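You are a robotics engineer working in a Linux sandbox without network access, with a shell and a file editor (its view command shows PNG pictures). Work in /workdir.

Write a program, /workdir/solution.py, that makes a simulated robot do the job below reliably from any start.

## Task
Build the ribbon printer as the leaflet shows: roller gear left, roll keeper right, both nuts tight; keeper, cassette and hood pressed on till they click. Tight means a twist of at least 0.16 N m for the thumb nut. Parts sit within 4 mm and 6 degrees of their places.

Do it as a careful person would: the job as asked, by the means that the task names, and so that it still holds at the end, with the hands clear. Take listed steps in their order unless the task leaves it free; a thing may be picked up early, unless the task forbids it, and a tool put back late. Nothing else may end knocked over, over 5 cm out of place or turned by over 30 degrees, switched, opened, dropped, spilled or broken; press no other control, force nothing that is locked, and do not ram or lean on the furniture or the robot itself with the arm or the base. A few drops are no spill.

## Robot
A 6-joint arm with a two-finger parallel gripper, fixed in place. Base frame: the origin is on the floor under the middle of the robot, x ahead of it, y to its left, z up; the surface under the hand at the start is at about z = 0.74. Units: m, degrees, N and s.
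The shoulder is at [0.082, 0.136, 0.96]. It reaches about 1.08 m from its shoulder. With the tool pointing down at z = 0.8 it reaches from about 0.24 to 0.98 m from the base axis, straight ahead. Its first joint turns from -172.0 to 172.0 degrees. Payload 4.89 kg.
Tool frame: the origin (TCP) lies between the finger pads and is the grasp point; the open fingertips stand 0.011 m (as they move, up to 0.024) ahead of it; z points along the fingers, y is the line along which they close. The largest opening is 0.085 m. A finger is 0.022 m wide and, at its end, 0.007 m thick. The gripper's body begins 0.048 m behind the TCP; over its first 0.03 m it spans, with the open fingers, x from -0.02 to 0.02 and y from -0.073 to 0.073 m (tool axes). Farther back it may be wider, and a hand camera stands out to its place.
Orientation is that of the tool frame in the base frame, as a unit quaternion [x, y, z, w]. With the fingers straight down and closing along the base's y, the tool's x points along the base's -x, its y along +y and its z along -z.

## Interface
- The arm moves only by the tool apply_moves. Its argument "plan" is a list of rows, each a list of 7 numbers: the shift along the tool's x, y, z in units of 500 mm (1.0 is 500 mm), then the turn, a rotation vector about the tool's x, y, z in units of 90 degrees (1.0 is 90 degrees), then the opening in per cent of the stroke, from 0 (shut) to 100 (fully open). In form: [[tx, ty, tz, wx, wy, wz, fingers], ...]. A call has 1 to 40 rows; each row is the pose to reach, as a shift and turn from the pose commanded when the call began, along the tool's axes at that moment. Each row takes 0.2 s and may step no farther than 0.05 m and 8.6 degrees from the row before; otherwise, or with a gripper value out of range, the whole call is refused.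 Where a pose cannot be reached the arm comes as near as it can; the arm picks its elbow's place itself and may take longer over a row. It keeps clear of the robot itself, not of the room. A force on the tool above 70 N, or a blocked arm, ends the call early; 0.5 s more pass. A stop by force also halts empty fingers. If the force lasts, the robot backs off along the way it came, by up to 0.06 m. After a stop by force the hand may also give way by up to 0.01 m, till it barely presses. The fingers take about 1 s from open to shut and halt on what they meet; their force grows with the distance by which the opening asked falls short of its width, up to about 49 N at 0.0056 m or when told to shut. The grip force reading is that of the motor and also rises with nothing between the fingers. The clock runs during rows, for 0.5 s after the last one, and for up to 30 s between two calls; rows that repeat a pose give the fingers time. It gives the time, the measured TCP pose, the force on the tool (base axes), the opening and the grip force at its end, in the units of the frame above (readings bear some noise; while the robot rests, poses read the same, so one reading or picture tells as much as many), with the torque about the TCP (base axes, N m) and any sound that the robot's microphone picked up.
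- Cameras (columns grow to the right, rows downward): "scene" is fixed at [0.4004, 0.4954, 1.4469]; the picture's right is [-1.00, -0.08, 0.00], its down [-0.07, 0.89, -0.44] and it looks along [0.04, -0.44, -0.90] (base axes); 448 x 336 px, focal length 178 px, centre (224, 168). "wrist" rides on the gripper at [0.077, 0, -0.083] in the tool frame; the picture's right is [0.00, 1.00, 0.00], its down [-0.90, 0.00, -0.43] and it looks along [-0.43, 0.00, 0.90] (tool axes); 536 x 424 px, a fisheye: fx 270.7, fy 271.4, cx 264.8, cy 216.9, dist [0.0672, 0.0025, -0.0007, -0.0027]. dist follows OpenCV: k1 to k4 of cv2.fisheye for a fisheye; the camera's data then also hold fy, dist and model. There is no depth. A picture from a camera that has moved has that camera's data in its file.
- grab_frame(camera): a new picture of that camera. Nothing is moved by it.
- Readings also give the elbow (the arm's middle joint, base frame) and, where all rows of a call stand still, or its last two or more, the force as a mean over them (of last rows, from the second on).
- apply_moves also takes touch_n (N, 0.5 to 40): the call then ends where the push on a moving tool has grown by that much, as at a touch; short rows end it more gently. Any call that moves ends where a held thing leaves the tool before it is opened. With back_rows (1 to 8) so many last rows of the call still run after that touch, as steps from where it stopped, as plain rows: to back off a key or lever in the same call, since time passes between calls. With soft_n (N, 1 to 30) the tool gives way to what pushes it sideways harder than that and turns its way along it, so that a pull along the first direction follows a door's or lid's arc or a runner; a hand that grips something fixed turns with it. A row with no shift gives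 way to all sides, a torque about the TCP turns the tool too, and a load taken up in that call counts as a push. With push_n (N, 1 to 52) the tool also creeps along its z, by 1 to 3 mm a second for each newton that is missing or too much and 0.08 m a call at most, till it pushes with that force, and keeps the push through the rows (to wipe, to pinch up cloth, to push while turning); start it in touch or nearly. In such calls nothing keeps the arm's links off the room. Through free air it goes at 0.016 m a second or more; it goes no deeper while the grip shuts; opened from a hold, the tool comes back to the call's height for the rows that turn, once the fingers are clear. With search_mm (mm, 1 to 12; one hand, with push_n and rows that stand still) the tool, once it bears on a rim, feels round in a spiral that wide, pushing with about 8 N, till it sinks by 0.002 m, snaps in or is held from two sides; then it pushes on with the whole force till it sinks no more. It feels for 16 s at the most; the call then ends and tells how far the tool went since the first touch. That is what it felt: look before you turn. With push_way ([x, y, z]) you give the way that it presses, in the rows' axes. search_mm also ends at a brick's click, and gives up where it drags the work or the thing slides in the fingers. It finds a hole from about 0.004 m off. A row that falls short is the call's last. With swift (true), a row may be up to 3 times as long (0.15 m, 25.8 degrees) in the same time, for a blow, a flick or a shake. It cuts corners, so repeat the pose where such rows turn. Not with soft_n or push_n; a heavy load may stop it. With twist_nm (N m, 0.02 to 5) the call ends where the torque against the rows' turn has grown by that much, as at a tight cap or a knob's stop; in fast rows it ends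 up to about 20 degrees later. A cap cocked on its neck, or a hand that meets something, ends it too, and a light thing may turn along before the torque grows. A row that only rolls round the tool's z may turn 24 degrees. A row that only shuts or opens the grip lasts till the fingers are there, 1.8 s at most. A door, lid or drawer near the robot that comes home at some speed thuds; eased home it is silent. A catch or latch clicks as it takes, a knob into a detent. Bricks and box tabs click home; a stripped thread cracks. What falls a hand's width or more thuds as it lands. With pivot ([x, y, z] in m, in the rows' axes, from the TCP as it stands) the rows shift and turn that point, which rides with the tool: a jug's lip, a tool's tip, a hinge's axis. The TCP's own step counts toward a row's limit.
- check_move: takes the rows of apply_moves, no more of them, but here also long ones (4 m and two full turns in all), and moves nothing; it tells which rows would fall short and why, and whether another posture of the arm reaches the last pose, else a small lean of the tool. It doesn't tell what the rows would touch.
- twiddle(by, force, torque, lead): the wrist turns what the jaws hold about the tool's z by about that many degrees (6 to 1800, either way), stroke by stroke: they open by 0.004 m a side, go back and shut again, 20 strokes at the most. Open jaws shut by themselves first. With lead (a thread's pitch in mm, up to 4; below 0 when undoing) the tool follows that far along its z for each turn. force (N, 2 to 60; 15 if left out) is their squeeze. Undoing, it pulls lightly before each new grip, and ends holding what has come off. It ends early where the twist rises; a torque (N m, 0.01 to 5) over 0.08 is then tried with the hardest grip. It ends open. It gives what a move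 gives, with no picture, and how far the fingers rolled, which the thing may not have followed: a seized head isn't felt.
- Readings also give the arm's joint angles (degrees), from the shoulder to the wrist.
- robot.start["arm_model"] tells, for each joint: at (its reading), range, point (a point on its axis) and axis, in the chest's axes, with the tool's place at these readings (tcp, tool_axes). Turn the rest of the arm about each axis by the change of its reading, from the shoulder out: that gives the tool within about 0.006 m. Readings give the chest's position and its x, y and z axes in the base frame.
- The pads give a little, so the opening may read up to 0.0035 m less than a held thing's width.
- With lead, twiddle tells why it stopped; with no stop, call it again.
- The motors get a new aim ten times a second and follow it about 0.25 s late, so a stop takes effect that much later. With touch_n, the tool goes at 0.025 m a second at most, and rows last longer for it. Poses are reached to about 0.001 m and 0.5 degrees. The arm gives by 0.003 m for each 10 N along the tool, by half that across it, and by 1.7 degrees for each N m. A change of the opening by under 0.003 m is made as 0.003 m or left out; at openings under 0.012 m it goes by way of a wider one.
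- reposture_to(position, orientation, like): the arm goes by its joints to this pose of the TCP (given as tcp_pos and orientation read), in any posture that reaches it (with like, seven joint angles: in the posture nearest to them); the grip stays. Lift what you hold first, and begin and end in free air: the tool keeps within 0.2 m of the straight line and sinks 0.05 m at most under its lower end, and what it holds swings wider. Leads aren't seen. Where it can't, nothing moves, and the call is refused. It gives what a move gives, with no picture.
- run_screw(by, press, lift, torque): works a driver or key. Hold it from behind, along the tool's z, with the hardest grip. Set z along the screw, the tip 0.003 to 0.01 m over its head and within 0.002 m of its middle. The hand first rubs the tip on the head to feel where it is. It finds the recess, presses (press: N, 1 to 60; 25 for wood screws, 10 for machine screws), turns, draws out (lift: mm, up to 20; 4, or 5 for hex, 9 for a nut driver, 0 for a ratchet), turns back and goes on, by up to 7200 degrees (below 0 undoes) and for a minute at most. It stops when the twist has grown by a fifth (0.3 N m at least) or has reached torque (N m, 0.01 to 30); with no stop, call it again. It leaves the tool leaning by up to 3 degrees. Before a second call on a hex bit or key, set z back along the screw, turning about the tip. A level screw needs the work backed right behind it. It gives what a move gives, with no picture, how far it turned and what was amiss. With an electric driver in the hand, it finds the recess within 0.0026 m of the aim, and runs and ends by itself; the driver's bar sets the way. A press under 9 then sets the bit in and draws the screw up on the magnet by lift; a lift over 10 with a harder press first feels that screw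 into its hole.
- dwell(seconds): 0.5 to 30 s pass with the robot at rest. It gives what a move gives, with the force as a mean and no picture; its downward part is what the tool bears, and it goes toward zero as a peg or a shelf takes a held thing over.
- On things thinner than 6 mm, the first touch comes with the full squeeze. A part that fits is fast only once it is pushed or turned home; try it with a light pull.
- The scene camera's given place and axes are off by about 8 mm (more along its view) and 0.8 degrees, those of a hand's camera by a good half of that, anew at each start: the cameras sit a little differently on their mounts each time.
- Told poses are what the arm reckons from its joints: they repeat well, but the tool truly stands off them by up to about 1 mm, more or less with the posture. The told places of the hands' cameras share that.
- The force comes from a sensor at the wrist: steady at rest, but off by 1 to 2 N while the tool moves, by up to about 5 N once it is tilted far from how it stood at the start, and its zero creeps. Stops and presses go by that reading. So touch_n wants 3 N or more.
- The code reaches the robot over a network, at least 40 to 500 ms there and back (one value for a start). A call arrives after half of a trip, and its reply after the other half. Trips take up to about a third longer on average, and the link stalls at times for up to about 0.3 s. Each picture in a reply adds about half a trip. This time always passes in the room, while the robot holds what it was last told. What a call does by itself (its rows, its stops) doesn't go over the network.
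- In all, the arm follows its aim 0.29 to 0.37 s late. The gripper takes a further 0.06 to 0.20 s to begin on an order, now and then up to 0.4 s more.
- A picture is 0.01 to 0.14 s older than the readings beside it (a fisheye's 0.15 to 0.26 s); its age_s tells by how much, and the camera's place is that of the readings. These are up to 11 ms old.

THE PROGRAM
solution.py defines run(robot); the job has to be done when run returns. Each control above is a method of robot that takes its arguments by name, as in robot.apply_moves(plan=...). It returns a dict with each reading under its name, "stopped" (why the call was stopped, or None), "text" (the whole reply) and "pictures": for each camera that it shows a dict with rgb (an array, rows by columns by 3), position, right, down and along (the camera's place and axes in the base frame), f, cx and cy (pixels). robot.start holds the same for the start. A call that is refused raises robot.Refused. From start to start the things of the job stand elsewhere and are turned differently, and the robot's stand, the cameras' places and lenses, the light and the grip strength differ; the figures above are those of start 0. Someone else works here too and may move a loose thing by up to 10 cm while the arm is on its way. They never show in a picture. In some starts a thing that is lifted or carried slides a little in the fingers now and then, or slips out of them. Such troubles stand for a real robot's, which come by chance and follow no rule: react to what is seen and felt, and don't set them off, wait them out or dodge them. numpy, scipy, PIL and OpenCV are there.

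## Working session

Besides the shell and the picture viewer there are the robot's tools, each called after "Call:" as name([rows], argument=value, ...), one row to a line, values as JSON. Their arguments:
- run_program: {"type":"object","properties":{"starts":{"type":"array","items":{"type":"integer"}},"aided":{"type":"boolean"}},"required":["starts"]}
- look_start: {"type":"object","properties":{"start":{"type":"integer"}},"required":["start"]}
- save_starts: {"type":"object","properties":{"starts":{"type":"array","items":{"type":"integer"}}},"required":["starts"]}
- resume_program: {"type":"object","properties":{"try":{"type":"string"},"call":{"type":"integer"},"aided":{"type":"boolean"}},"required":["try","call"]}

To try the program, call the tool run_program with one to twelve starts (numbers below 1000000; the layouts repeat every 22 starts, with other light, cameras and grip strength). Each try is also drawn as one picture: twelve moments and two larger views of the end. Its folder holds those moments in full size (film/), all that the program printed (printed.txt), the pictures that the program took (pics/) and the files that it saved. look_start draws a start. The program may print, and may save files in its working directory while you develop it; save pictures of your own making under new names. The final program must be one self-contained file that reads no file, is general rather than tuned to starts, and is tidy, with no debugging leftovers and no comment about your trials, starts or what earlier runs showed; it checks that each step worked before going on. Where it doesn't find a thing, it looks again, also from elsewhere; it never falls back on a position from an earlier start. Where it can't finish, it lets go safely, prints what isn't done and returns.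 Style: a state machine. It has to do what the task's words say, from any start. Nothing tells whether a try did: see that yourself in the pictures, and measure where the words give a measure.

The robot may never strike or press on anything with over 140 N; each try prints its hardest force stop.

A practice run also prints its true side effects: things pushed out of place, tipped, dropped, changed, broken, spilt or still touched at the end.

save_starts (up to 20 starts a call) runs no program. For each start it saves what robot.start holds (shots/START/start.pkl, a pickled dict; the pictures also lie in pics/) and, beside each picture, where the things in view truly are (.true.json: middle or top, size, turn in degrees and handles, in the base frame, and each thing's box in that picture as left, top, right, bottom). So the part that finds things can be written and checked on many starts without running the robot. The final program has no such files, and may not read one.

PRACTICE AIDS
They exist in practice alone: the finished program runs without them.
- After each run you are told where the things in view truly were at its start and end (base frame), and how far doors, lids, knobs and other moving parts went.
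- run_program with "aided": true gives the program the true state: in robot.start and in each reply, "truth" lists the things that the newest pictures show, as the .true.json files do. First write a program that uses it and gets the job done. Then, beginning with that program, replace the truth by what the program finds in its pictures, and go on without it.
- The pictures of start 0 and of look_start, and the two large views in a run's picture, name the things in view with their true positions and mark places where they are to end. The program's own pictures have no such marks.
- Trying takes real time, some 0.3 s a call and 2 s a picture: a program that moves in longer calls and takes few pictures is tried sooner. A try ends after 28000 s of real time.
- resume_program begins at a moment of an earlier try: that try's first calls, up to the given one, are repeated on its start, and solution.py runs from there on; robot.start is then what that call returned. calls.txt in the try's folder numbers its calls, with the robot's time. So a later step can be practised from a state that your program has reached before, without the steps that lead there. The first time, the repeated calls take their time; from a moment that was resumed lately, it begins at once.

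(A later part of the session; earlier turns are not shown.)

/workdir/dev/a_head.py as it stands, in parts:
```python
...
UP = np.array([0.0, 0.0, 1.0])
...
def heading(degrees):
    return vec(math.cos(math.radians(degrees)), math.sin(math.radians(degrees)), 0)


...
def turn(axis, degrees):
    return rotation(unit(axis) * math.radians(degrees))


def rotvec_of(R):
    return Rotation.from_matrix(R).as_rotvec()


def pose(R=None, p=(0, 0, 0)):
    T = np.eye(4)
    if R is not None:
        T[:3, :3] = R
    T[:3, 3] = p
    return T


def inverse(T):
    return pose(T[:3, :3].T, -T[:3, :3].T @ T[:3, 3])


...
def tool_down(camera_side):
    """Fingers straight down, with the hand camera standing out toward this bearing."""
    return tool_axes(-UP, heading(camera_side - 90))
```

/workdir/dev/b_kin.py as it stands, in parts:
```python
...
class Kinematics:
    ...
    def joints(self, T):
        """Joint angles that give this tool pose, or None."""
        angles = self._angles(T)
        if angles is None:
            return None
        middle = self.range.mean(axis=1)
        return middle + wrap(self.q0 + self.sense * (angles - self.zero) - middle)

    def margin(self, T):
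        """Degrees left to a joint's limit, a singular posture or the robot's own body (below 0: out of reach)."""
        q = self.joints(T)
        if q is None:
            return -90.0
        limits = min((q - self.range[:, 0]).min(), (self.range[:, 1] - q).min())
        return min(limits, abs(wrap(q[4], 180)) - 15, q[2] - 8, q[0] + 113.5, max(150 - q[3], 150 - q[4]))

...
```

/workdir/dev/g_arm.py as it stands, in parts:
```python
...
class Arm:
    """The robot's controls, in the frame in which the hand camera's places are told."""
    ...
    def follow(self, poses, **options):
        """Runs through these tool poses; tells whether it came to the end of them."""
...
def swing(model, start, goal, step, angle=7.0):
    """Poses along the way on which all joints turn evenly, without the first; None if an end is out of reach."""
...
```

```bash
cd /workdir; cat dev/a_head.py dev/b_kin.py dev/g_arm.py
```

```text
"""Builds the ribbon printer of the leaflet, guided by the hand camera and by touch.

The parts are found by matching their shapes and paints in the hand camera's pictures. Builder is the state machine:

    survey > calibrate > feel_table > take_stock > plan
    plan > reach > take > carry > align > insert > (press | regrip_nut > tighten) > verify > tick_off > plan
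    plan > finish, once no step of the leaflet is left

A part that can't be fitted in one grasp is put down on the way (set_down), a hemmed-in one is drawn out first (tug).
A check that fails leads to recover, which takes the step up again, and too many of them lead to give_up.
"""
import collections
import functools
import itertools
import math

import cv2
import numpy as np
from scipy import ndimage
from scipy.spatial.transform import Rotation

MM = 1e-3
UP = np.array([0.0, 0.0, 1.0])


# ---------------------------------------------------------------- geometry

def vec(*values):
    return np.array(values, float)


def unit(v):
    v = np.asarray(v, float)
    return v / (np.linalg.norm(v) + 1e-12)


def heading(degrees):
    return vec(math.cos(math.radians(degrees)), math.sin(math.radians(degrees)), 0)


def bearing(v):
    return math.degrees(math.atan2(v[1], v[0]))


def wrap(degrees, period=360.0):
    return (degrees + period / 2) % period - period / 2


def angle_between(a, b):
    return math.degrees(math.acos(np.clip(unit(a) @ unit(b), -1, 1)))


def rotation(rotvec):
    return cv2.Rodrigues(np.asarray(rotvec, float))[0]


def turn(axis, degrees):
    return rotation(unit(axis) * math.radians(degrees))


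def rotvec_of(R):
    return Rotation.from_matrix(R).as_rotvec()


def pose(R=None, p=(0, 0, 0)):
    T = np.eye(4)
    if R is not None:
        T[:3, :3] = R
    T[:3, 3] = p
    return T


def inverse(T):
    return pose(T[:3, :3].T, -T[:3, :3].T @ T[:3, 3])


def apply(T, points):
    return np.asarray(points, float) @ T[:3, :3].T + T[:3, 3]


def shifted(T, offset):
    return pose(T[:3, :3], T[:3, 3] + offset)


def flat_pose(p, yaw):
    return pose(turn(UP, yaw), p)


def plan_grid(middle, radius, cell):
    steps = np.arange(-radius, radius + cell / 2, cell)
    return np.dstack([*np.meshgrid(steps, steps, indexing="ij"), np.zeros((len(steps),) * 2)]) + middle


def tool_axes(along, closing):
    """Tool orientation from the way the fingers point and the line on which they close."""
    z = unit(along)
    y = unit(closing - z * (z @ closing))
    return np.column_stack([np.cross(y, z), y, z])


def tool_down(camera_side):
    """Fingers straight down, with the hand camera standing out toward this bearing."""
    return tool_axes(-UP, heading(camera_side - 90))


# ---------------------------------------------------------------- the arm

class Kinematics:
    """Closed-form model of the arm (three parallel joints and an offset wrist), in its start posture."""

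    def __init__(self, start):
        model = start["arm_model"]
        chest = pose(np.array(start["chest axes"]).T, start["chest position"])
        self.used = [i for i, a in enumerate(model["axis"]) if np.linalg.norm(a) > 0.5]
        self.q0 = np.array(model["at"])[self.used]
        self.range = np.array(model["range"])[self.used]
        self.points = apply(chest, model["point"])[self.used]
        self.axes = np.array([unit(chest[:3, :3] @ model["axis"][i]) for i in self.used])
        self.tool0 = chest @ pose(Rotation.from_matrix(np.array(model["tool_axes"]).T).as_matrix(), model["tcp"])
        self.base = self.points[0]
        side = self.axes[1]
        out = np.cross(side, UP)
        plane = np.array([[(p - self.base) @ out, p[2]] for p in self.points])
        self.shoulder = plane[1]
        self.upper = np.linalg.norm(plane[2] - plane[1])
        self.fore = np.linalg.norm(plane[3] - plane[2])
        self.hand = (self.tool0[:3, 3] - self.points[4]) @ self.tool0[:3, 2]
        wrist = self.tool0[:3, 3] - self.hand * self.tool0[:3, 2]
        self.offset = (wrist - self.base) @ side
        self.link = (wrist - self.points[3]) @ unit(np.cross(self.tool0[:3, 2], side))
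        self.zero = self._angles(self.tool0)
        self.sense = np.sign([self.axes[0] @ UP, 1, self.axes[2] @ side, self.axes[3] @ side,
                              self.axes[4] @ np.cross(side, self.tool0[:3, 2]), self.axes[5] @ self.tool0[:3, 2]])

    def _angles(self, T):
        z = T[:3, 2]
        wrist = T[:3, 3] - self.hand * z
        arm = wrist - self.base
        radius = math.hypot(arm[0], arm[1])
        if radius < abs(self.offset) + 0.08:
            return None
        pan = bearing(arm) - math.degrees(math.asin(self.offset / radius))
        out, side = heading(pan), heading(pan + 90)
        link = unit(np.cross(z, side))
        joint = wrist - self.link * link
        d = vec((joint - self.base) @ out, joint[2]) - self.shoulder
        bend = (d @ d - self.upper ** 2 - self.fore ** 2) / (2 * self.upper * self.fore)
        if abs(bend) >= 1:
            return None
        elbow = math.acos(bend)
        lift = math.atan2(d[0], d[1]) - math.atan2(self.fore * math.sin(elbow), self.upper + self.fore * bend)
        pitch = math.atan2(link @ out, link[2]) - lift - elbow
        roll = math.atan2(np.cross(link, T[:3, 0]) @ z, link @ T[:3, 0])
        return vec(pan, *np.degrees([lift, elbow, pitch]), angle_between(side, z), math.degrees(roll))

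    def joints(self, T):
        """Joint angles that give this tool pose, or None."""
        angles = self._angles(T)
        if angles is None:
            return None
        middle = self.range.mean(axis=1)
        return middle + wrap(self.q0 + self.sense * (angles - self.zero) - middle)

    def margin(self, T):
        """Degrees left to a joint's limit, a singular posture or the robot's own body (below 0: out of reach)."""
        q = self.joints(T)
        if q is None:
            return -90.0
        limits = min((q - self.range[:, 0]).min(), (self.range[:, 1] - q).min())
        return min(limits, abs(wrap(q[4], 180)) - 15, q[2] - 8, q[0] + 113.5, max(150 - q[3], 150 - q[4]))

    def links(self, q):
        """The tool pose and a point on each joint's axis at these joint angles."""
        T, points = np.eye(4), []
        for axis, point, change in zip(self.axes, self.points, q - self.q0):
            points.append(apply(T, point))
            R = turn(axis, change)
            T = T @ pose(R, point - R @ point)
        return T @ self.tool0, np.array(points)


# ---------------------------------------------------------------- moving

FULL_OPENING = 0.085


class Trouble(Exception):
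    """A step did not go as planned; it counts for as many mishaps as it weighs."""

    def __init__(self, message, weight=1):
        super().__init__(message)
        self.weight = weight


class Arm:
    """The robot's controls, in the frame in which the hand camera's places are told."""

    def __init__(self, robot):
        self.robot = robot
        self.model = Kinematics(robot.start)
        self.lens = Lens(robot.start["pictures"]["wrist"])
        self.offset = np.zeros(3)
        self.heard = []
        self._read(robot.start)
        self.asked = min(self.opening, FULL_OPENING)

    def _read(self, reply):
        self.tool = pose(Rotation.from_quat(reply["orientation"]).as_matrix(), reply["tcp_pos"] + self.offset)
        self.joints = np.array(reply["joint angles"])[self.model.used]
        self.opening = reply["gripper_width"]
        self.stopped = reply.get("stopped")
        if reply.get("heard"):
            self.heard.append(str(reply["heard"]))

    def call(self, control, **arguments):
        try:
            reply = getattr(self.robot, control)(**arguments)
        except self.robot.Refused as refusal:
            raise Trouble(f"{control} was refused: {refusal}") from refusal
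        self._read(reply)
        return reply

    def follow(self, poses, **options):
        """Runs through these tool poses; tells whether it came to the end of them."""
        grip = float(np.clip(100 * self.asked / FULL_OPENING, 0, 100))
        for first in range(0, len(poses), 40):
            steps = [inverse(self.tool) @ T for T in poses[first:first + 40]]
            rows = [np.r_[D[:3, 3] / 0.5, np.degrees(rotvec_of(D[:3, :3])) / 90, grip].tolist() for D in steps]
            self.call("apply_moves", plan=rows, **options)
            if self.stopped:
                return False
        return True

    def line(self, goal, step=0.02, hold=0, **options):
        return self.follow(straight(self.tool, goal, step) + [goal] * hold, **options)

    def shift(self, offset, step=0.02, hold=0, **options):
        return self.line(shifted(self.tool, offset), step, hold, **options)

    def grip(self, opening):
        self.asked = float(np.clip(opening, 0, FULL_OPENING))
        self.follow([self.tool])

    def dwell(self):
        self.follow([self.tool] * 3)

    @property
    def downward(self):
        return (self.tool[:3, :3].T @ -UP).tolist()

    @property
    def clicked(self):
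        """Whether a push fit was heard to snap home, and not to pop out again."""
        sounds = " ".join(self.heard)
        return max(sounds.rfind("snap"), sounds.rfind("click")) > sounds.rfind("pop")

    def push_home(self, force):
        """Presses straight down with this force for a moment, and eases off."""
        self.follow([self.tool] * 10, push_n=force, push_way=self.downward)
        self.follow([self.tool] * 5, push_n=2, push_way=self.downward)

    def screw(self, degrees, **options):
        """Turns a nut between the fingers along its thread; gives how far they rolled."""
        return self.call("twiddle", by=degrees, lead=math.copysign(1, degrees), **options).get("fingers rolled", 0)

    def look(self):
        view = View(self.lens, self.robot.grab_frame(camera="wrist")["pictures"]["wrist"], self.opening)
        self.offset = self.offset + view.tool[:3, 3] - self.tool[:3, 3]
        self.tool = view.tool
        return view


def straight(start, goal, step, angle=6.0):
    """Poses along the straight way from one pose to another, without the first."""
    way, twist = goal[:3, 3] - start[:3, 3], rotvec_of(start[:3, :3].T @ goal[:3, :3])
    n = max(1, math.ceil(np.linalg.norm(way) / step), math.ceil(math.degrees(np.linalg.norm(twist)) / angle))
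    return [pose(start[:3, :3] @ rotation(twist * k / n), start[:3, 3] + way * k / n) for k in range(1, n + 1)]


def swing(model, start, goal, step, angle=7.0):
    """Poses along the way on which all joints turn evenly, without the first; None if an end is out of reach."""
    a, b = model.joints(start), model.joints(goal)
    if a is None or b is None:
        return None
    errors = [T[:3, 3] - model.links(q)[0][:3, 3] for T, q in ((start, a), (goal, b))]

    def at(share):
        return shifted(model.links(a + (b - a) * share)[0], errors[0] + (errors[1] - errors[0]) * share)

    coarse = [at(share) for share in np.linspace(0, 1, 9)]
    rows = max(max(np.linalg.norm((B - A)[:3, 3]) / step, apart(A, B)[1] / angle) for A, B in zip(coarse, coarse[1:]))
    n = max(1, math.ceil(8 * rows))
    return [at(k / n) for k in range(1, n)] + [goal]


def apart(A, B):
    """The distance and the angle between two poses."""
    return np.linalg.norm((B - A)[:3, 3]), math.degrees(np.linalg.norm(rotvec_of(A[:3, :3].T @ B[:3, :3])))


def backed(tool, distance):
    return shifted(tool, -distance * tool[:3, 2])


def lean_of(tool):
    return angle_between(tool[:3, 2], -UP)
```

```bash
cd /workdir; wc -l runs/036_start432/log.txt; grep -n -E "out of reach|refused|Mishap|squarely|fall|short" runs/036_start432/log.txt | cut -c1-330 | head -40; cat dev/z_debug.py | head -130
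```

```text
870 runs/036_start432/log.txt
6:   32s apply 9  d [-119.8 8.5 -0.8] z329.7 w85.3/0   {'out of reach, approached as far as the arm can': "row 4 (row 4: the arm would meet the robot's body; short by 0.034 m and 3.0 degrees)"}
148:   184s apply 6  d [0.0 -22.0 12.8] z125.9 w38.0/0   {'out of reach, approached as far as the arm can': 'row 3 (row 3: joint 3 at its end (1 is at the shoulder); short by 0.004 m and 0.0 degrees)'}
174:     NOTE !! 33 the fingers didn't close squarely on the head
309:   488s apply 40  d [-31.5 43.3 -12.2] z127.9 w79.6/0   {'out of reach, approached as far as the arm can': "row 40 (row 40: the arm would meet the robot's body; short by 0.007 m and 6.0 degrees)"}
310:     NOTE !! 60 apply_moves was refused: row 1 steps farther than a row can; nothing moved
312:   489s apply 6  d [0.0 0.0 0.0] z127.9 w79.6/0   {'out of reach, approached as far as the arm can': "row 1 (row 1: the arm would meet the robot's body; short by 0.01 m and 0.0 degrees)"}
316:   491s apply 11  d [0.1 -0.1 6.4] z134.3 w79.6/0   {'out of reach, approached as far as the arm can': "row 1 (row 1: the arm would meet the robot's body; short by 0.006 m and 0.0 degrees)"}
320:   492s apply 6  d [0.1 0.2 -3.8] z130.4 w79.6/0   {'out of reach, approached as far as the arm can': "row 1 (row 1: the arm would meet the robot's body; short by 0.014 m and 2.0 degrees)"}
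321:   496s apply 25 {'touch_n': 6} d [14.9 -18.2 -75.8] z54.6 F [-0.3 0.1 3.9] M [0.41 0.22 0.01] w79.6/0   {'out of reach, approached as far as the arm can': "row 17 (row 17: the arm would meet the robot's body; short by 0.005 m and 1.0 degrees)"}
323:     NOTE !! 61 the fingers didn't close squarely on the cassette
326:   500s apply 6  d [-5.6 10.1 8.9] z63.5 w56.8/0   {'out of reach, approached as far as the arm can': "row 2 (row 2: the arm would meet the robot's body; short by 0.006 m and 0.0 degrees)"}
346:   556s apply 10  d [0.0 0.0 -0.1] z128.6 w78.8/0   {'out of reach, approached as far as the arm can': "row 1 (row 1: the arm would meet the robot's body; short by 0.007 m and 7.0 degrees)"}
350:   558s apply 6  d [0.1 0.1 -0.9] z127.8 w78.8/0   {'out of reach, approached as far as the arm can': "row 1 (row 1: the arm would meet the robot's body; short by 0.016 m and 2.0 degrees)"}
351:   562s apply 25 {'touch_n': 6} d [15.2 -18.3 -71.8] z56.0 F [-0.3 0.1 3.1] M [0.33 0.18 0.01] w78.8/0   {'out of reach, approached as far as the arm can': "row 17 (row 17: the arm would meet the robot's body; short by 0.006 m and 1.0 degrees)"}
353:     NOTE !! 67 the fingers didn't close squarely on the cassette
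356:   566s apply 6  d [-5.3 9.6 7.6] z63.6 w56.8/0   {'out of reach, approached as far as the arm can': "row 2 (row 2: the arm would meet the robot's body; short by 0.006 m and 0.0 degrees)"}
406:   686s apply 10  d [0.4 7.1 6.8] z136.4 w79.6/0   {'out of reach, approached as far as the arm can': "row 2 (row 2: the arm would meet the robot's body; short by 0.003 m and 3.0 degrees)"}
410:   687s apply 6  d [3.9 -4.6 -54.1] z82.3 w79.6/0   {'out of reach, approached as far as the arm can': "row 4 (row 4: the arm would meet the robot's body; short by 0.021 m and 1.0 degrees)"}
411:   689s apply 16 {'touch_n': 6} d [4.9 -9.1 -18.6] z63.7 F [0.3 -0.2 3.3] M [0.36 0.24 -0.05] w79.6/0   {'out of reach, approached as far as the arm can': "row 5 (row 5: the arm would meet the robot's body; short by 0.003 m and 0.0 degrees)"}
413:     NOTE !! 79 the fingers didn't close squarely on the cassette
416:   693s apply 6  d [-2.6 5.1 4.6] z68.3 w57.6/0   {'out of reach, approached as far as the arm can': "row 2 (row 2: the arm would meet the robot's body; short by 0.013 m and 0.0 degrees)"}
436:   749s apply 10  d [1.6 6.8 7.5] z136.2 w79.6/0   {'out of reach, approached as far as the arm can': "row 3 (row 3: the arm would meet the robot's body; short by 0.014 m and 2.0 degrees)"}
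440:   751s apply 6  d [3.4 -5.2 -53.1] z83.0 w79.6/0   {'out of reach, approached as far as the arm can': "row 3 (row 3: the arm would meet the robot's body; short by 0.003 m and 0.0 degrees)"}
441:   752s apply 16 {'touch_n': 6} d [5.5 -9.2 -19.1] z63.9 F [-0.6 0.7 3.7] M [0.32 0.22 -0.01] w79.6/0   {'out of reach, approached as far as the arm can': "row 5 (row 5: the arm would meet the robot's body; short by 0.003 m and 0.0 degrees)"}
443:     NOTE !! 85 the fingers didn't close squarely on the cassette
446:   756s apply 6  d [-3.2 5.3 4.7] z68.6 w57.6/0   {'out of reach, approached as far as the arm can': "row 2 (row 2: the arm would meet the robot's body; short by 0.013 m and 0.0 degrees)"}
466:   812s apply 10  d [1.5 6.3 8.7] z137.8 w79.6/0   {'out of reach, approached as far as the arm can': "row 2 (row 2: the arm would meet the robot's body; short by 0.003 m and 3.0 degrees)"}
470:   813s apply 6  d [2.9 -4.8 -53.6] z84.0 w79.6/0   {'out of reach, approached as far as the arm can': "row 3 (row 3: the arm would meet the robot's body; short by 0.004 m and 0.0 degrees)"}
471:   815s apply 17 {'touch_n': 6} d [5.5 -9.2 -20.4] z63.6 F [-0.6 -0.2 3.5] M [0.38 0.20 0.04] w79.6/0   {'out of reach, approached as far as the arm can': "row 6 (row 6: the arm would meet the robot's body; short by 0.006 m and 0.0 degrees)"}
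473:     NOTE !! 91 the fingers didn't close squarely on the cassette
476:   819s apply 6  d [-3.0 4.8 4.3] z68.0 w56.8/0   {'out of reach, approached as far as the arm can': "row 2 (row 2: the arm would meet the robot's body; short by 0.013 m and 0.0 degrees)"}


# ======== debug layer (development only)
import os, time, pickle, traceback
np.set_printoptions(suppress=True, linewidth=200)
_LOG = open("log.txt", "w"); os.makedirs("looks", exist_ok=True)
_D = dict(n=0, t=0.0, b=None, view=None, raw=[], truth={}, calls=0)
def log(*a): _LOG.write(" ".join(map(str, a)) + "\n"); _LOG.flush()
def _r(v, k=1): return "[" + " ".join(f"{x:.{k}f}" for x in np.ravel(v)) + "]"
def _rel(A, B):
    D = inverse(A) @ B; return _r(D[:3, 3] * 1000, 2) + _r(np.degrees(rotvec_of(D[:3, :3])), 1)
def _flush():
    v, b = _D["view"], _D["b"]
    if v is None or b is None: return
    _D["view"] = None
    im = cv2.resize(np.clip(255 * (np.maximum(v.rgb, 0) / 255.) ** 0.8, 0, 255).astype(np.uint8)[..., ::-1], None, fx=2, fy=2, interpolation=cv2.INTER_CUBIC)
    items = [(n, T, (0, 0, 255)) for n, T in b.scene.poses.items()] + ([(b.held, v.tool @ b.grasp, (0, 255, 255))] if b.held else [])
    for n, T, c in items:
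        sh = shape_of(n); eye = apply(inverse(T), v.eye)
        if np.linalg.norm(eye - sh.centre) > 0.7: continue
        P = apply(T, sh.edges(eye, max(1 * MM, min(sh.radius / 8, np.linalg.norm(eye - sh.centre) / 50)))[0]); P = P[unhidden(v, P, b.hiding(v, n))]
        for u in (v.project(P) + 0.5) * 2 - 0.5: cv2.circle(im, (int(u[0] * 16), int(u[1] * 16)), 10, c, -1, cv2.LINE_AA, 4)
    cv2.imwrite(f"looks/{_D['n']:03d}.jpg", im, [1, 88])
class _Guard(BaseException): pass
_call = Arm.call
def call(self, control, **kw):
    if _D["rep"]["t"] > GUARD[0]: raise _Guard("guard: time")
    _flush(); T0 = self.tool; h = len(self.heard); out = _call(self, control, **kw); _D["calls"] += 1
    o = {k: (v if not isinstance(v, list) else _r(v, 2)) for k, v in kw.items() if k != "plan"}; rep = _D["rep"]
    log(f"   {rep['t']:.0f}s", control[:5], len(kw.get("plan", [])), o or "", "d", _r((self.tool - T0)[:3, 3] * 1000), f"z{(self.tool[2, 3] - 0.74) * 1000:.1f}", *(("F", _r(self.force), "M", _r(rep["wrist_torque"], 2)) if o or self.stopped or np.linalg.norm(self.force) > 5 else ()), f"w{self.opening * 1000:.1f}/{rep['gripper_force']:.0f}",
        (self.stopped or "").split(';')[0][:110].replace('the force on the tool changed by as much as was asked','TOUCH'), self.heard[h:] or "", {k: v for k, v in rep.items() if k not in _KEYS and not k.startswith('stopped')} or "")
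    return out
Arm.call = call
_KEYS = {"stopped", "text", "t", "tcp_pos", "orientation", "ft_force", "wrist_torque", "gripper_width", "gripper_force", "joint angles", "elbow", "chest position", "chest axes", "pictures", "truth", "heard", "mean force", "joints allow a turn about the tool's z of"}
_read = Arm._read
def read(self, reply): _D["rep"] = reply; self.force = np.array(reply["ft_force"]); _read(self, reply)
Arm._read = read
class _Spy:
    def __init__(s, robot): s.r = robot
    def __getattr__(s, k): return getattr(s.r, k)
    def grab_frame(s, **kw):
        o = s.r.grab_frame(**kw); _D["pic"] = o["pictures"]["wrist"]; _D["truth"] = o.get("truth") or []; return o
_look = Arm.look
def look(self):
    _flush(); v = _look(self); _D["n"] += 1; _D["view"] = v; b = _D["b"]; p = dict(_D["pic"]); p["rgb"] = cv2.imencode(".png", p["rgb"])[1]
    pickle.dump(dict(pic=p, w=self.opening, fix=self.lens.fix, poses=dict(b.scene.poses), held=b.held, grasp=b.grasp, table=b.scene.table, truth=_D["truth"]), open(f"looks/{_D['n']:03d}.pkl", "wb"))
    log("   look", _D["n"]); return v
Arm.look = look
_fit = Watcher.fit
def fit(self, name, views, T, *a, **k):
    F, s = _fit(self, name, views, T, *a, **k)
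    _D.setdefault("best", []).append((s, bool(a)))
    if not _D.get("quiet"): log(f"     fit {name} {s:.2f}", _rel(T, F))
    return F, s
Watcher.fit = fit
_sweep = Watcher.sweep
def sweep(self, names, radius):
    v, sc = _sweep(self, names, radius); log("     NOTE sweep", len(v), *[f"{k}={x:.2f}" for k, x in sc.items() if x < 0.5]); return v, sc
Watcher.sweep = sweep
_search = Watcher.search
def search(self, name): log("     NOTE search", name, _D["n"]); _search(self, name); log("     NOTE found", _D["n"])
Watcher.search = search
_examine = Watcher.examine
def examine(self, name, point):
    _D["quiet"] = True; _D["best"] = []; ok = _examine(self, name, point); _D["quiet"] = False
    T = self.scene.poses.get(name); best = sorted(_D["best"], key=lambda f: -f[0])
    log(f"     NOTE ex {_D['n']} {ok}", *([f"up{_r(T[2, :3], 2)} z{(self.scene.middle(name)[2] - self.scene.table) * 1000:.0f}"] if ok else []), f"flat {max([s for s, k in best if not k], default=0):.2f} free {max([s for s, k in best if k], default=0):.2f}"); return ok
Watcher.examine = examine
_glance = Watcher.glance
def glance(self, view, name, *a):
    P = dict(self.scene.poses); _D["quiet"] = True; _glance(self, view, name, *a); _D["quiet"] = False
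    for k in P:
        if apart(P[k], self.scene.poses[k])[0] > 0.0025: log("     NOTE glance", k, _D["n"], _rel(P[k], self.scene.poses[k]))
Watcher.glance = glance
_ti = Trouble.__init__
def ti(self, m, weight=1):
    _ti(self, m, weight); log("     NOTE !!", _D["n"], m); _D["troubles"] = _D.get("troubles", 0) + (weight if not m.startswith("DROP") else 0)
    if _D["troubles"] >= GUARD[1]: raise _Guard("guard: troubles")
GUARD = [2600, 12]
Trouble.__init__ = ti
_gauge = Watcher.gauge_grasp
def gauge(self, view, **k):
    G = self.grasp; ok = _gauge(self, view, **k); D = self.grasp @ inverse(G)
    log(f"     grasp {ok}", _r((apply(self.grasp, shape_of(self.held).centre) - apply(G, shape_of(self.held).centre)) * 1000, 2), _r(np.degrees(rotvec_of(D[:3, :3])))); return ok
Watcher.gauge_grasp = gauge
_TN = {'printer body': 'body', 'platen roller': 'roller', 'print head': 'head', 'thumb nut': 'nut', 'ribbon cassette': 'cassette', 'spindle block': 'block', 'roll spindle': 'spindle', 'blank label roll': 'roll', 'roll keeper': 'keeper', 'roll hood': 'hood'}
def _truth(kinds):
    out = []; body = [t for t in _D["truth"] if t["name"] == "printer body"]
    for t in _D["truth"]:
        if _TN.get(t["name"]) in kinds:
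            c = np.array(t["centre"]); y = t["yaw"]
            if body and np.linalg.norm(c - body[0]["centre"]) < 0.12: c = apply(inverse(flat_pose(np.array(body[0]["centre"]) - UP * 0.034, body[0]["yaw"])), c); y = wrap(y - body[0]["yaw"])
            out.append(f"{_TN[t['name']]} {_r(c * 1000, 0)} yaw {y:.0f} tilt {t['tilt']}")
    return "; ".join(out)
def _wrap(name):
    f = getattr(Builder, name)
    def g(self, *a):
        _D["b"] = self; t0 = time.process_time(); job = self.todo[0] if self.todo else None
        log(f"{name} {job.part if job else ''}", *a)
        try: r = f(self, *a); _flush()
        except (ArithmeticError, LookupError, ValueError, TypeError, AttributeError, NameError, cv2.error): log("     NOTE BUG", traceback.format_exc().replace("\n", "|")[-500:]); print("BUG"); raise
        if name == "tighten": log(f"     above seat {((self.arm.tool - self.seat @ NUT_GRIP)[2, 3] - 0.035) * 1000:.1f}")
        if name in ("insert", "press") and self.held: log(f"     above seat {self.above_seat * 1000:.1f}")
        if name == "plan" and r == self.reach: log(f"     cost {self.move.cost:.1f} lean {lean_of(self.move.pick):.0f}/{lean_of(self.move.place):.0f} {self.move.hold.use} up{self.move.goal[2, 2]:.1f} open {self.move.opening * 1000:.0f} final {self.final}")
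        if name == "feel_table": log("     table", round(self.scene.table, 4), "seat", _r(self.arm.lens.seat[:3, 3] * 1000))
        if name == "verify" and _D["truth"]: log("     TRUTH", _truth((kind_of(job.part),) if job.part != "reel" else ("spindle", "roll", "keeper")))
        if time.process_time() - t0 > 4: log(f"     cpu {time.process_time() - t0:.0f}")
        return r
    g.__name__ = name; setattr(Builder, name, g)
for _n, _f in list(vars(Builder).items()):
    if callable(_f) and _n in STATES: _wrap(_n)
def run(robot):
    b = Builder(_Spy(robot)); _D["b"] = b
    if ONLY: b.todo = [j for j in b.todo if j.part in ONLY]
    try: b.run()
    except (Exception, _Guard): log(traceback.format_exc()); print("CRASH", traceback.format_exc()[-300:])
    _flush(); log("END", _D["rep"]["t"], "left", [j.part for j in b.todo], _truth(set(_TN.values())))
import builtins; _print = builtins.print
def print(*a):
    if not str(a[0]).startswith("Mishap"): _print(*a)
```

```bash
cd /workdir; cat dev/h_scene.py; cat dev/t_flip.py; cat tools/brief.sh
```

```text
# ---------------------------------------------------------------- the table and what stands on it

def squared(T):
    """The same round part, turned about its axis so that its y axis is level."""
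    level = np.cross(UP, T[:3, 2])
    return pose(tool_axes(T[:3, 2], level), T[:3, 3]) if np.linalg.norm(level) > 0.2 else T


def nearest_alike(name, goal, T):
    """Of the poses that put the part at the goal, the one that is nearest to its pose T."""
    if is_round(name):
        axis = np.cross(T[:3, 2], goal[:3, 2])
        return pose(turn(axis, angle_between(T[:3, 2], goal[:3, 2])) @ T[:3, :3], goal[:3, 3])
    turns = (0, 180) if kind_of(name) in HALF_TURN_ALIKE else (0,)
    return min((goal @ pose(turn(UP, t)) for t in turns), key=lambda G: apart(G, T)[1])


@functools.lru_cache(maxsize=None)
def hand_points(opening_mm):
    """Points on the hand, and how much room each of them wants."""
    pieces = hand_shape(opening_mm).pieces
    tip = fingertip(opening_mm * MM)
    fingers = Solid(*[p for p in pieces if p[2][2] > tip / MM - 50]).skin(6 * MM)
    points = np.vstack([fingers, Solid(*[p for p in pieces if p[2][2] <= tip / MM - 50]).skin(13 * MM)])
    return points, np.interp(tip - points[:, 2], (0.03, 0.05, 0.09), (0, 2 * MM, 6 * MM))


@functools.lru_cache(maxsize=None)
def skin_of(kind):
    return SHAPES[kind].skin(8 * MM)


class Scene:
    """Where things are, and how much room they leave."""

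    CELL, SPAN, CLUTTER_HEIGHT, BACKDROP = 0.005, 1.25, 0.032, 0.06

    def __init__(self, model, table):
        self.model, self.table = model, table
        self.poses, self.bases = {}, {}
        self.grid = plan_grid(model.base * (1, 1, 0), self.SPAN, self.CELL)
        self.bare = np.zeros(self.grid.shape[:2], bool)
        self.seen, self.clear = self.bare.copy(), self.bare.copy()
        self.to_clutter = np.ones(self.grid.shape[:2])

    def middle(self, name):
        return apply(self.poses[name], shape_of(name).centre)

    def put(self, name, T):
        """Notes a thing's pose; what is fitted to it moves along."""
        for rider in [rider for rider, base in self.bases.items() if base == name]:
            self.put(rider, T @ inverse(self.poses[name]) @ self.poses[rider])
        self.poses[name] = T

    def move(self, name, T):
        """Notes a thing's pose; what it is fitted to slides along, unless the thing has come off."""
        if name in self.bases:
            change = nearest_alike(name, T, self.poses[name]) @ inverse(self.poses[name])
            before, after = self.middle(name), apply(change, self.middle(name))
            if change[2, 2] > 0.99 and abs(after[2] - before[2]) < 0.008:
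                slide = flat_pose((*after[:2], before[2]), bearing(change[:3, 0])) @ pose(p=-before)
                self.move(self.bases[name], slide @ self.poses[self.bases[name]])
                return
            del self.bases[name]
        self.put(name, T)

    def remove(self, name):
        self.poses.pop(name, None)
        self.bases.pop(name, None)

    def blockers(self, *skip):
        return [(shape_of(name), T) for name, T in self.poses.items() if name not in skip + ("leaflet",)]

    def chart(self, views):
        """Notes where these pictures show bare table, where something unknown lies, and where nothing unknown does."""
        for view in views:
            ground = self.grid + UP * self.table
            pixels = view.project(ground)
            shown = view.shows(pixels) & (np.linalg.norm(ground - view.eye, axis=2) < 2.3 * (view.eye[2] - self.table))
            shown[shown] = unhidden(view, ground[shown], self.blockers())
            self.bare |= shown & (view.sample("wood", pixels) > 0.3)
            self.seen |= shown
        unknown = ndimage.binary_opening(self.seen & ~self.bare, np.ones((3, 3)))
        self.to_clutter = ndimage.distance_transform_edt(~unknown) * self.CELL
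        on_table = ndimage.binary_fill_holes(ndimage.binary_closing(self.bare, np.ones((3, 3)), iterations=8))
        self.clear = on_table & (self.to_clutter > self.CELL)

    def cells(self, points):
        index = np.rint((points[:, :2] - self.grid[0, 0, :2]) / self.CELL).astype(int)
        return tuple(np.clip(index, 0, len(self.grid) - 1).T)

    def novelty(self, view, name):
        """For every fourth pixel: how much more it looks like the named thing than like what is known to be there."""
        pixels = np.dstack(np.mgrid[2:PICTURE_SIZE[0]:4, 2:PICTURE_SIZE[1]:4][::-1])
        rays = view.lens.rays(pixels.reshape(-1, 2)) @ view.camera[:3, :3].T
        nearest = (view.eye[2] - self.table) / np.maximum(-rays[:, 2], 0.01)
        ground = self.cells(view.eye + rays * nearest[:, None])
        expected = np.where(self.clear[ground], "wood", "clutter")
        for shape, T in self.blockers(name):
            into = inverse(T)
            length, piece, _ = shape.cast(apply(into, view.eye), rays @ into[:3, :3].T)
            expected[length < nearest] = shape.paints[piece[length < nearest]]
            nearest = np.minimum(nearest, length)
        expected = expected.reshape(pixels.shape[:2])
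        known = np.float32(expected == "clutter")
        for paint in set(expected.ravel()) & set(PAINTS):
            known = np.maximum(known, ndimage.maximum_filter(expected == paint, 3) * view.sample(paint, pixels))
        own = np.max([view.sample(paint, pixels) for paint in set(shape_of(name).paints) - {"none", "hole"}], axis=0)
        return np.float32(np.clip(own - known, 0, 1) * view.shows(pixels))

    def blobs(self, views, name, near, within, most=3):
        """Points in space, round this one, at which the pictures agree on something new in the thing's paints."""
        cell = max(3 * MM, within / 60)
        layers = self.table + np.arange(0.005, 0.1, cell)
        grid = plan_grid(vec(near[0], near[1], 0), within, cell).reshape(-1, 1, 3) + np.outer(layers, UP)
        total, count = np.zeros(grid.shape[:2]), np.zeros(grid.shape[:2])
        for view in views:
            size = view.lens.focal[0] / 4 * shape_of(name).radius / (view.eye[2] - self.table)
            pixels = view.project(grid)
            shown = view.shows(pixels)
            new = cv2.GaussianBlur(self.novelty(view, name), (0, 0), size / 3)
            total += shown * np.log(0.01 + pick(new, pixels / 4 - 0.5))
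            count += shown
        merit = np.exp((total + 0.3 * math.log(0.01)) / (count + 0.3))
        found = []
        while len(found) < most and merit.max() > 0.03:
            found.append(grid.reshape(-1, 3)[merit.argmax()])
            merit[np.linalg.norm((grid - found[-1]) * (1, 1, 0.4), axis=2) < shape_of(name).radius + 0.015] = 0
        return found

    def gaps(self, points, skip=(), cap=0.1):
        """The distance of each point from the nearest known thing, up to the cap."""
        gaps = np.full(len(points), cap)
        for name, T in self.poses.items():
            if name in skip:
                continue
            shape, local = shape_of(name), apply(inverse(T), points)
            if name == "leaflet":
                beside = np.minimum(np.abs(local[:, 0]) - shape.high[0] - 5 * MM, local[:, 2] + self.BACKDROP)
                gaps = np.minimum(gaps, np.max([local[:, 2], local[:, 1] - shape.high[1], beside], axis=0) - 3 * MM)
                continue
            near = (np.abs(local - shape.centre) < shape.high - shape.centre + cap).all(axis=1)
            if near.any():
                gaps[near] = np.minimum(gaps[near], shape.distance(local[near]))
        return gaps

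    def room(self, tool, opening, skip=(), load=None):
        """The room to spare round the arm, the hand and its load at this tool pose (below 0: too little)."""
        joints = self.model.joints(tool)
        if joints is None:
            return -1.0
        points, wanted = hand_points(2 * round(opening / MM / 2))
        points = apply(tool, points)
        height = points[:, 2] - self.table
        over_clutter = np.maximum(self.to_clutter[self.cells(points)], height - self.CLUTTER_HEIGHT)
        ground = np.where(wanted > 0, np.minimum(height, over_clutter), 1.0)
        spare = [(np.minimum(self.gaps(points, skip, 0.03), ground) - wanted).min(), 4 * height.min()]
        elbow, first, second = self.model.links(joints)[1][2:5]
        third = backed(tool, self.model.hand)[:3, 3]
        arm = np.array([first, second, third, (first + second) / 2, (second + third) / 2, third + 0.05 * tool[:3, 2],
                        *[first + (elbow - first) * k / 6 for k in range(1, 4)]])
        bulk = np.r_[[0.07] * 3, [0.052] * 6]
        spare.append((np.minimum(self.gaps(arm, skip), arm[:, 2] - self.table - 0.01) - bulk).min())
        if load is not None:
            points = apply(tool, load)
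            spare += [self.gaps(points, skip, 0.03).min(), points[:, 2].min() - self.table]
        return min(spare)

    def open_spots(self, size, near, skip=()):
        """Bare places within easy reach with this much room all round, the nearest first."""
        roomy = (ndimage.distance_transform_edt(self.clear) * self.CELL > size)[::4, ::4]
        spots = self.grid[::4, ::4][roomy] + UP * self.table
        radius = np.linalg.norm((spots - self.model.base)[:, :2], axis=1)
        spots = spots[(radius > 0.42) & (radius < 0.82)]
        spots = spots[self.gaps(spots + UP * 0.01, skip, 0.2) > size]
        chosen = []
        for spot in spots[np.argsort(np.linalg.norm((spots - near)[:, :2], axis=1))]:
            if all(np.linalg.norm(spot - other) > 0.07 for other in chosen):
                chosen.append(spot)
        return chosen

    def route(self, start, goal, opening, load=None, skip=()):
        """Tool poses that lead up, across and down to the goal; a load is carried as low as there is room for."""
        ends = min(self.room(T, opening, skip, load) for T in (start, goal))
        step, lowest = (0.04, 0.14 * (apart(start, goal)[0] > 0.06)) if load is None else (0.03, 0)
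        for height in np.arange(lowest, 0.4, 0.02) + self.table:
            ups = [self._raised(T, height) for T in (start, goal)]
            across = None if ups[0] is None or ups[1] is None else swing(self.model, *ups, step)
            if across is None:
                continue
            wanted = 0.016 if apart(*ups)[0] > 0.03 else min(0.012, ends - 1 * MM)
            rise = straight(start, ups[0], step / 2) if apart(start, ups[0])[0] > 1 * MM else []
            sink = straight(ups[1], goal, step / 2) if apart(goal, ups[1])[0] > 1 * MM else []
            between = [T for A, B in zip([ups[0]] + across, across) for T in straight(A, B, 0.02)]
            if all(self.room(T, opening, skip, load) > wanted for T in between) \
                    and all(self.room(T, opening, skip, load) > min(ends, 0.004) - 1 * MM for T in rise + sink):
                return rise + across + sink
        return None

    def _raised(self, tool, height):
        """The pose lifted to this height, and drawn in if that would be out of reach."""
        lift = max(0.0, height - tool[2, 3])
        inward = unit((self.model.base - tool[:3, 3]) * (1, 1, 0))
        for share in (0, 0.15, 0.4, 0.8):
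            raised = shifted(tool, lift * (UP + share * inward))
            if lift == 0 or self.model.margin(raised) > 0:
                return raised
        return None

# ======== practice only: drops the cassette (and head) tilted, several times
GUARD[:] = [3600, 14]
_carry = Builder.carry; _dropped = collections.Counter(); _rng = None
def carry(self):
    global _rng
    _rng = _rng or np.random.default_rng(int(self.arm.lens.focal[0] * 1000) + 1)
    name = self.job.part; arm = self.arm
    times = {"cassette": 3, "head": 1}.get(name, 0)
    if _dropped[name] < times and (self.final or _dropped[name] == 1):
        _dropped[name] += 1
        for _ in range(400):
            spot = self.scene.open_spots(0.07, self.scene.middle("body"))[_rng.integers(3)] + UP * _rng.uniform(0.07, 0.11)
            R = turn(UP, _rng.uniform(-60, 60)) @ arm.tool[:3, :3] @ turn(vec(0, 1, 0), _rng.choice([-1, 1]) * _rng.uniform(45, 110))
            tool = pose(R, spot + UP * 0.02)
            if lean_of(tool) < 68 and arm.model.margin(tool) > 8 and self.scene.room(tool, 0.085, load=self.load) > 0.016 and self.scene.route(arm.tool, tool, arm.opening, self.load): break
        self.go(tool); w = arm.asked; arm.grip(arm.opening + 0.012); arm.dwell(); arm.grip(w)
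        self.mishaps = self.attempts = 0
        raise Trouble(f"DROP up{(tool @ self.grasp)[2, 2]:.1f} z{(tool[2, 3] - 0.74) * 1000:.0f}")
    return _carry(self)
Builder.carry = carry
#!/bin/bash
# only the unusual lines of a run
python /workdir/tools/sm.py "$@" | sed -E 's/ins=[-0-9.]+ ?//g; s/tw[0-9]+\*? //g; s/tig=[-0-9.]+//; s/\[snap\] pre=[-0-9.]+//; s/table [0-9.]+ seat//; s/cost[0-9.]+\/lean[0-9]+\/[0-9]+ ?//g; s/STOP:stopped in row [0-9]+: //g; s/\{!! ([0-9]+) the arm was stopped on its way \(.*left the tool[^}]*\}/{DROP \1}/; s/it sank and bears again, or is held from two sides +//g; s/\{ex [0-9]+ True up\[[^]]*\] z(4[89]|5[0-9]) flat 0\.[6-9][0-9] free 0.00\}//' | grep -vE '^   [a-z]+( [12])? *$' | grep -v "END.*left \[\]" | cut -c1-420
```

```bash
cd /workdir; cat dev/ex5.py; cat tools/build.sh; grep -h -o "the arm would meet[^;]*;" runs/0{29,30,31,32,33}_start*/log.txt | sort | uniq -c; grep -l "robot's body" runs/0{26,27,28,29,30,31,32,33}_start*/log.txt | tr '\n' ' '; grep -h "robot's body" runs/0{29,30,31,32,33}_start*/log.txt | cut -c1-220 | head -20
```

```text
def run(robot):
    a=XArm(robot); tr={}
    def see(ts):
        for t in ts: tr[(t['name'],tuple(t['centre'][:2])) if t['name']=='thumb nut' else (t['name'],)]=t
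    see(robot.start['truth']); base=a.k.base*[1,1,0]
    bs=[bearing(np.array(t['centre'])-base) for t in tr.values()]; b0=bearing(a.T[:3,3]-base)
    ks=[k for k in range(-6,7) if min(bs)-14<b0+22*k<max(bs)+14]
    if abs(ks[0])>abs(ks[-1]): ks.reverse()
    for k in ks:
        b=b0+22*k; a.travel(pose(tool_down(b+180),base+heading(b)*0.60+UP*1.07)); a.line(a.T,hold=2); a.shot('survey'); see(a.shots[-1]['truth'])
    want=('printer body','platen roller','print head','ribbon cassette','roll hood','thumb nut','roll keeper','blank label roll','roll spindle','spindle block')
    ts=sorted([t for t in tr.values() if t['name'] in want],key=lambda t:bearing(np.array(t['centre'])-base)*(1 if ks[0]>ks[-1] else -1))
    for t in ts:
        c=np.array(t['centre']); b=bearing(c-base); r=min(np.linalg.norm((c-base)[:2])-0.01,0.86)
        for side in ((b+180,b+90,b-90) if t['name']=='printer body' else (b+180,b+100) if t['name']=='roll spindle' else (b+180,)):
            a.travel(pose(tool_down(side),base+heading(b)*r+UP*0.875)); a.send([a.T]*2); a.shot(t['name'])
    a.shots.append(dict(name='truth',things=list(tr.values())))
    a.save()
#!/bin/bash
# build.sh final | build.sh [ONLY list as python]
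cd /workdir
cat dev/[a-l]_*.py > solution.py
if [ "$1" != final ]; then
  echo "ONLY = ${1:-None}" >> solution.py
  echo "STATES = '$(cat dev/states.txt)'.split()" >> solution.py
  cat dev/z_debug.py >> solution.py
  [ -n "$2" ] && cat "$2" >> solution.py
fi
python tools/names.py
runs/026_start322/log.txt grep: runs/029_start*/log.txt: No such file or directory
grep: runs/030_start*/log.txt: No such file or directory
grep: runs/031_start*/log.txt: No such file or directory
grep: runs/028_start*/log.txt: No such file or directory
grep: runs/029_start*/log.txt: No such file or directory
grep: runs/030_start*/log.txt: No such file or directory
grep: runs/031_start*/log.txt: No such file or directory
grep: runs/029_start*/log.txt: No such file or directory
grep: runs/030_start*/log.txt: No such file or directory
grep: runs/031_start*/log.txt: No such file or directory
```

```bash
cd /workdir; cat > dev/t_probe.py <<'EOF'

# ======== practice only: asks where the arm would meet the robot's body
def run(robot):
    arm = Arm(robot); m = arm.model; rng = np.random.default_rng(1); out = []
    for pan in (-75, 75):
        home = pose(tool_down(pan + 180), m.base * (1, 1, 0) + heading(pan) * 0.6 + UP * 1.1)
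        arm.follow(swing(m, arm.tool, home, 0.04) + [home] * 2)
        n = 0
        while n < (1100 if pan < 0 else 300):
            b = rng.uniform(-115, -20) if pan < 0 else rng.uniform(20, 140)
            p = m.base * (1, 1, 0) + heading(b) * rng.uniform(0.3, 0.75) + UP * rng.uniform(0.76, 0.95)
            R = turn(heading(rng.uniform(0, 360)), rng.uniform(0, 70)) @ tool_down(rng.uniform(0, 360))
            T = pose(R, p)
            if m.margin(T) < 3: continue
            path = swing(m, arm.tool, T, 0.12, 25)
            if len(path) > 40: continue
            rows = [np.r_[D[:3, 3] / 0.5, np.degrees(rotvec_of(D[:3, :3])) / 90, 100].tolist() for D in [inverse(arm.tool) @ P for P in path]]
            try: r = robot.check_move(plan=rows)
            except robot.Refused as e: r = dict(text="REFUSED " + str(e))
            out.append(dict(T=T, n=len(rows), q=m.joints(T), r={k: v for k, v in r.items() if k != "pictures"})); n += 1
    pickle.dump(dict(out=out, start={k: v for k, v in robot.start.items() if k != "pictures"}), open("probe.pkl", "wb"))
EOF
tools/build.sh None dev/t_probe.py
```

```text
(no output)
```

Call:
run_program(starts=[432], aided=true)

```text
start 432: the program ran to its end; ended at 202 s after 1403 calls; force stops 0; side effects: none; picture: runs/037_start432/film.png
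truly, at the start (base frame, m): printer body middle [0.319, -0.683, 0.774], turned 45.0 degrees; roll spindle middle [0.622, -0.483, 0.792], turned -2.0 degrees; blank label roll middle [0.665, -0.601, 0.764], turned 91.0 degrees; platen roller middle [0.399, -0.507, 0.759], turned -130.0 degrees; print head middle [0.222, -0.869, 0.745], turned -42.0 degrees; roll keeper middle [0.45, -0.566, 0.747], turned 52.0 degrees; ribbon cassette middle [0.217, -0.534, 0.756], turned -120.0 degrees; roll hood middle [0.135, -0.95, 0.764], turned -109.0 degrees; thumb nut middle [0.121, -0.722, 0.747], turned -26.0 degrees; thumb nut middle [-0.006, -0.702, 0.747], turned 53.0 degrees; roller rest middle [0.4, -0.507, 0.751], turned -130.0 degrees; spindle block middle [0.488, -0.658, 0.754], turned -135.0 degrees
truly, at the end (base frame, m): printer body middle [0.319, -0.683, 0.774], turned 45.0 degrees; roll spindle middle [0.622, -0.483, 0.792], turned -2.0 degrees; blank label roll middle [0.665, -0.601, 0.764], turned 91.0 degrees; platen roller middle [0.399, -0.507, 0.759], turned -130.0 degrees; print head middle [0.222, -0.869, 0.745], turned -42.0 degrees; roll keeper middle [0.45, -0.566, 0.747], turned 52.0 degrees; ribbon cassette middle [0.217, -0.534, 0.756], turned -120.0 degrees; roll hood middle [0.135, -0.95, 0.764], turned -109.0 degrees; thumb nut middle [0.121, -0.722, 0.747], turned -26.0 degrees; thumb nut middle [-0.006, -0.702, 0.747], turned 53.0 degrees
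```

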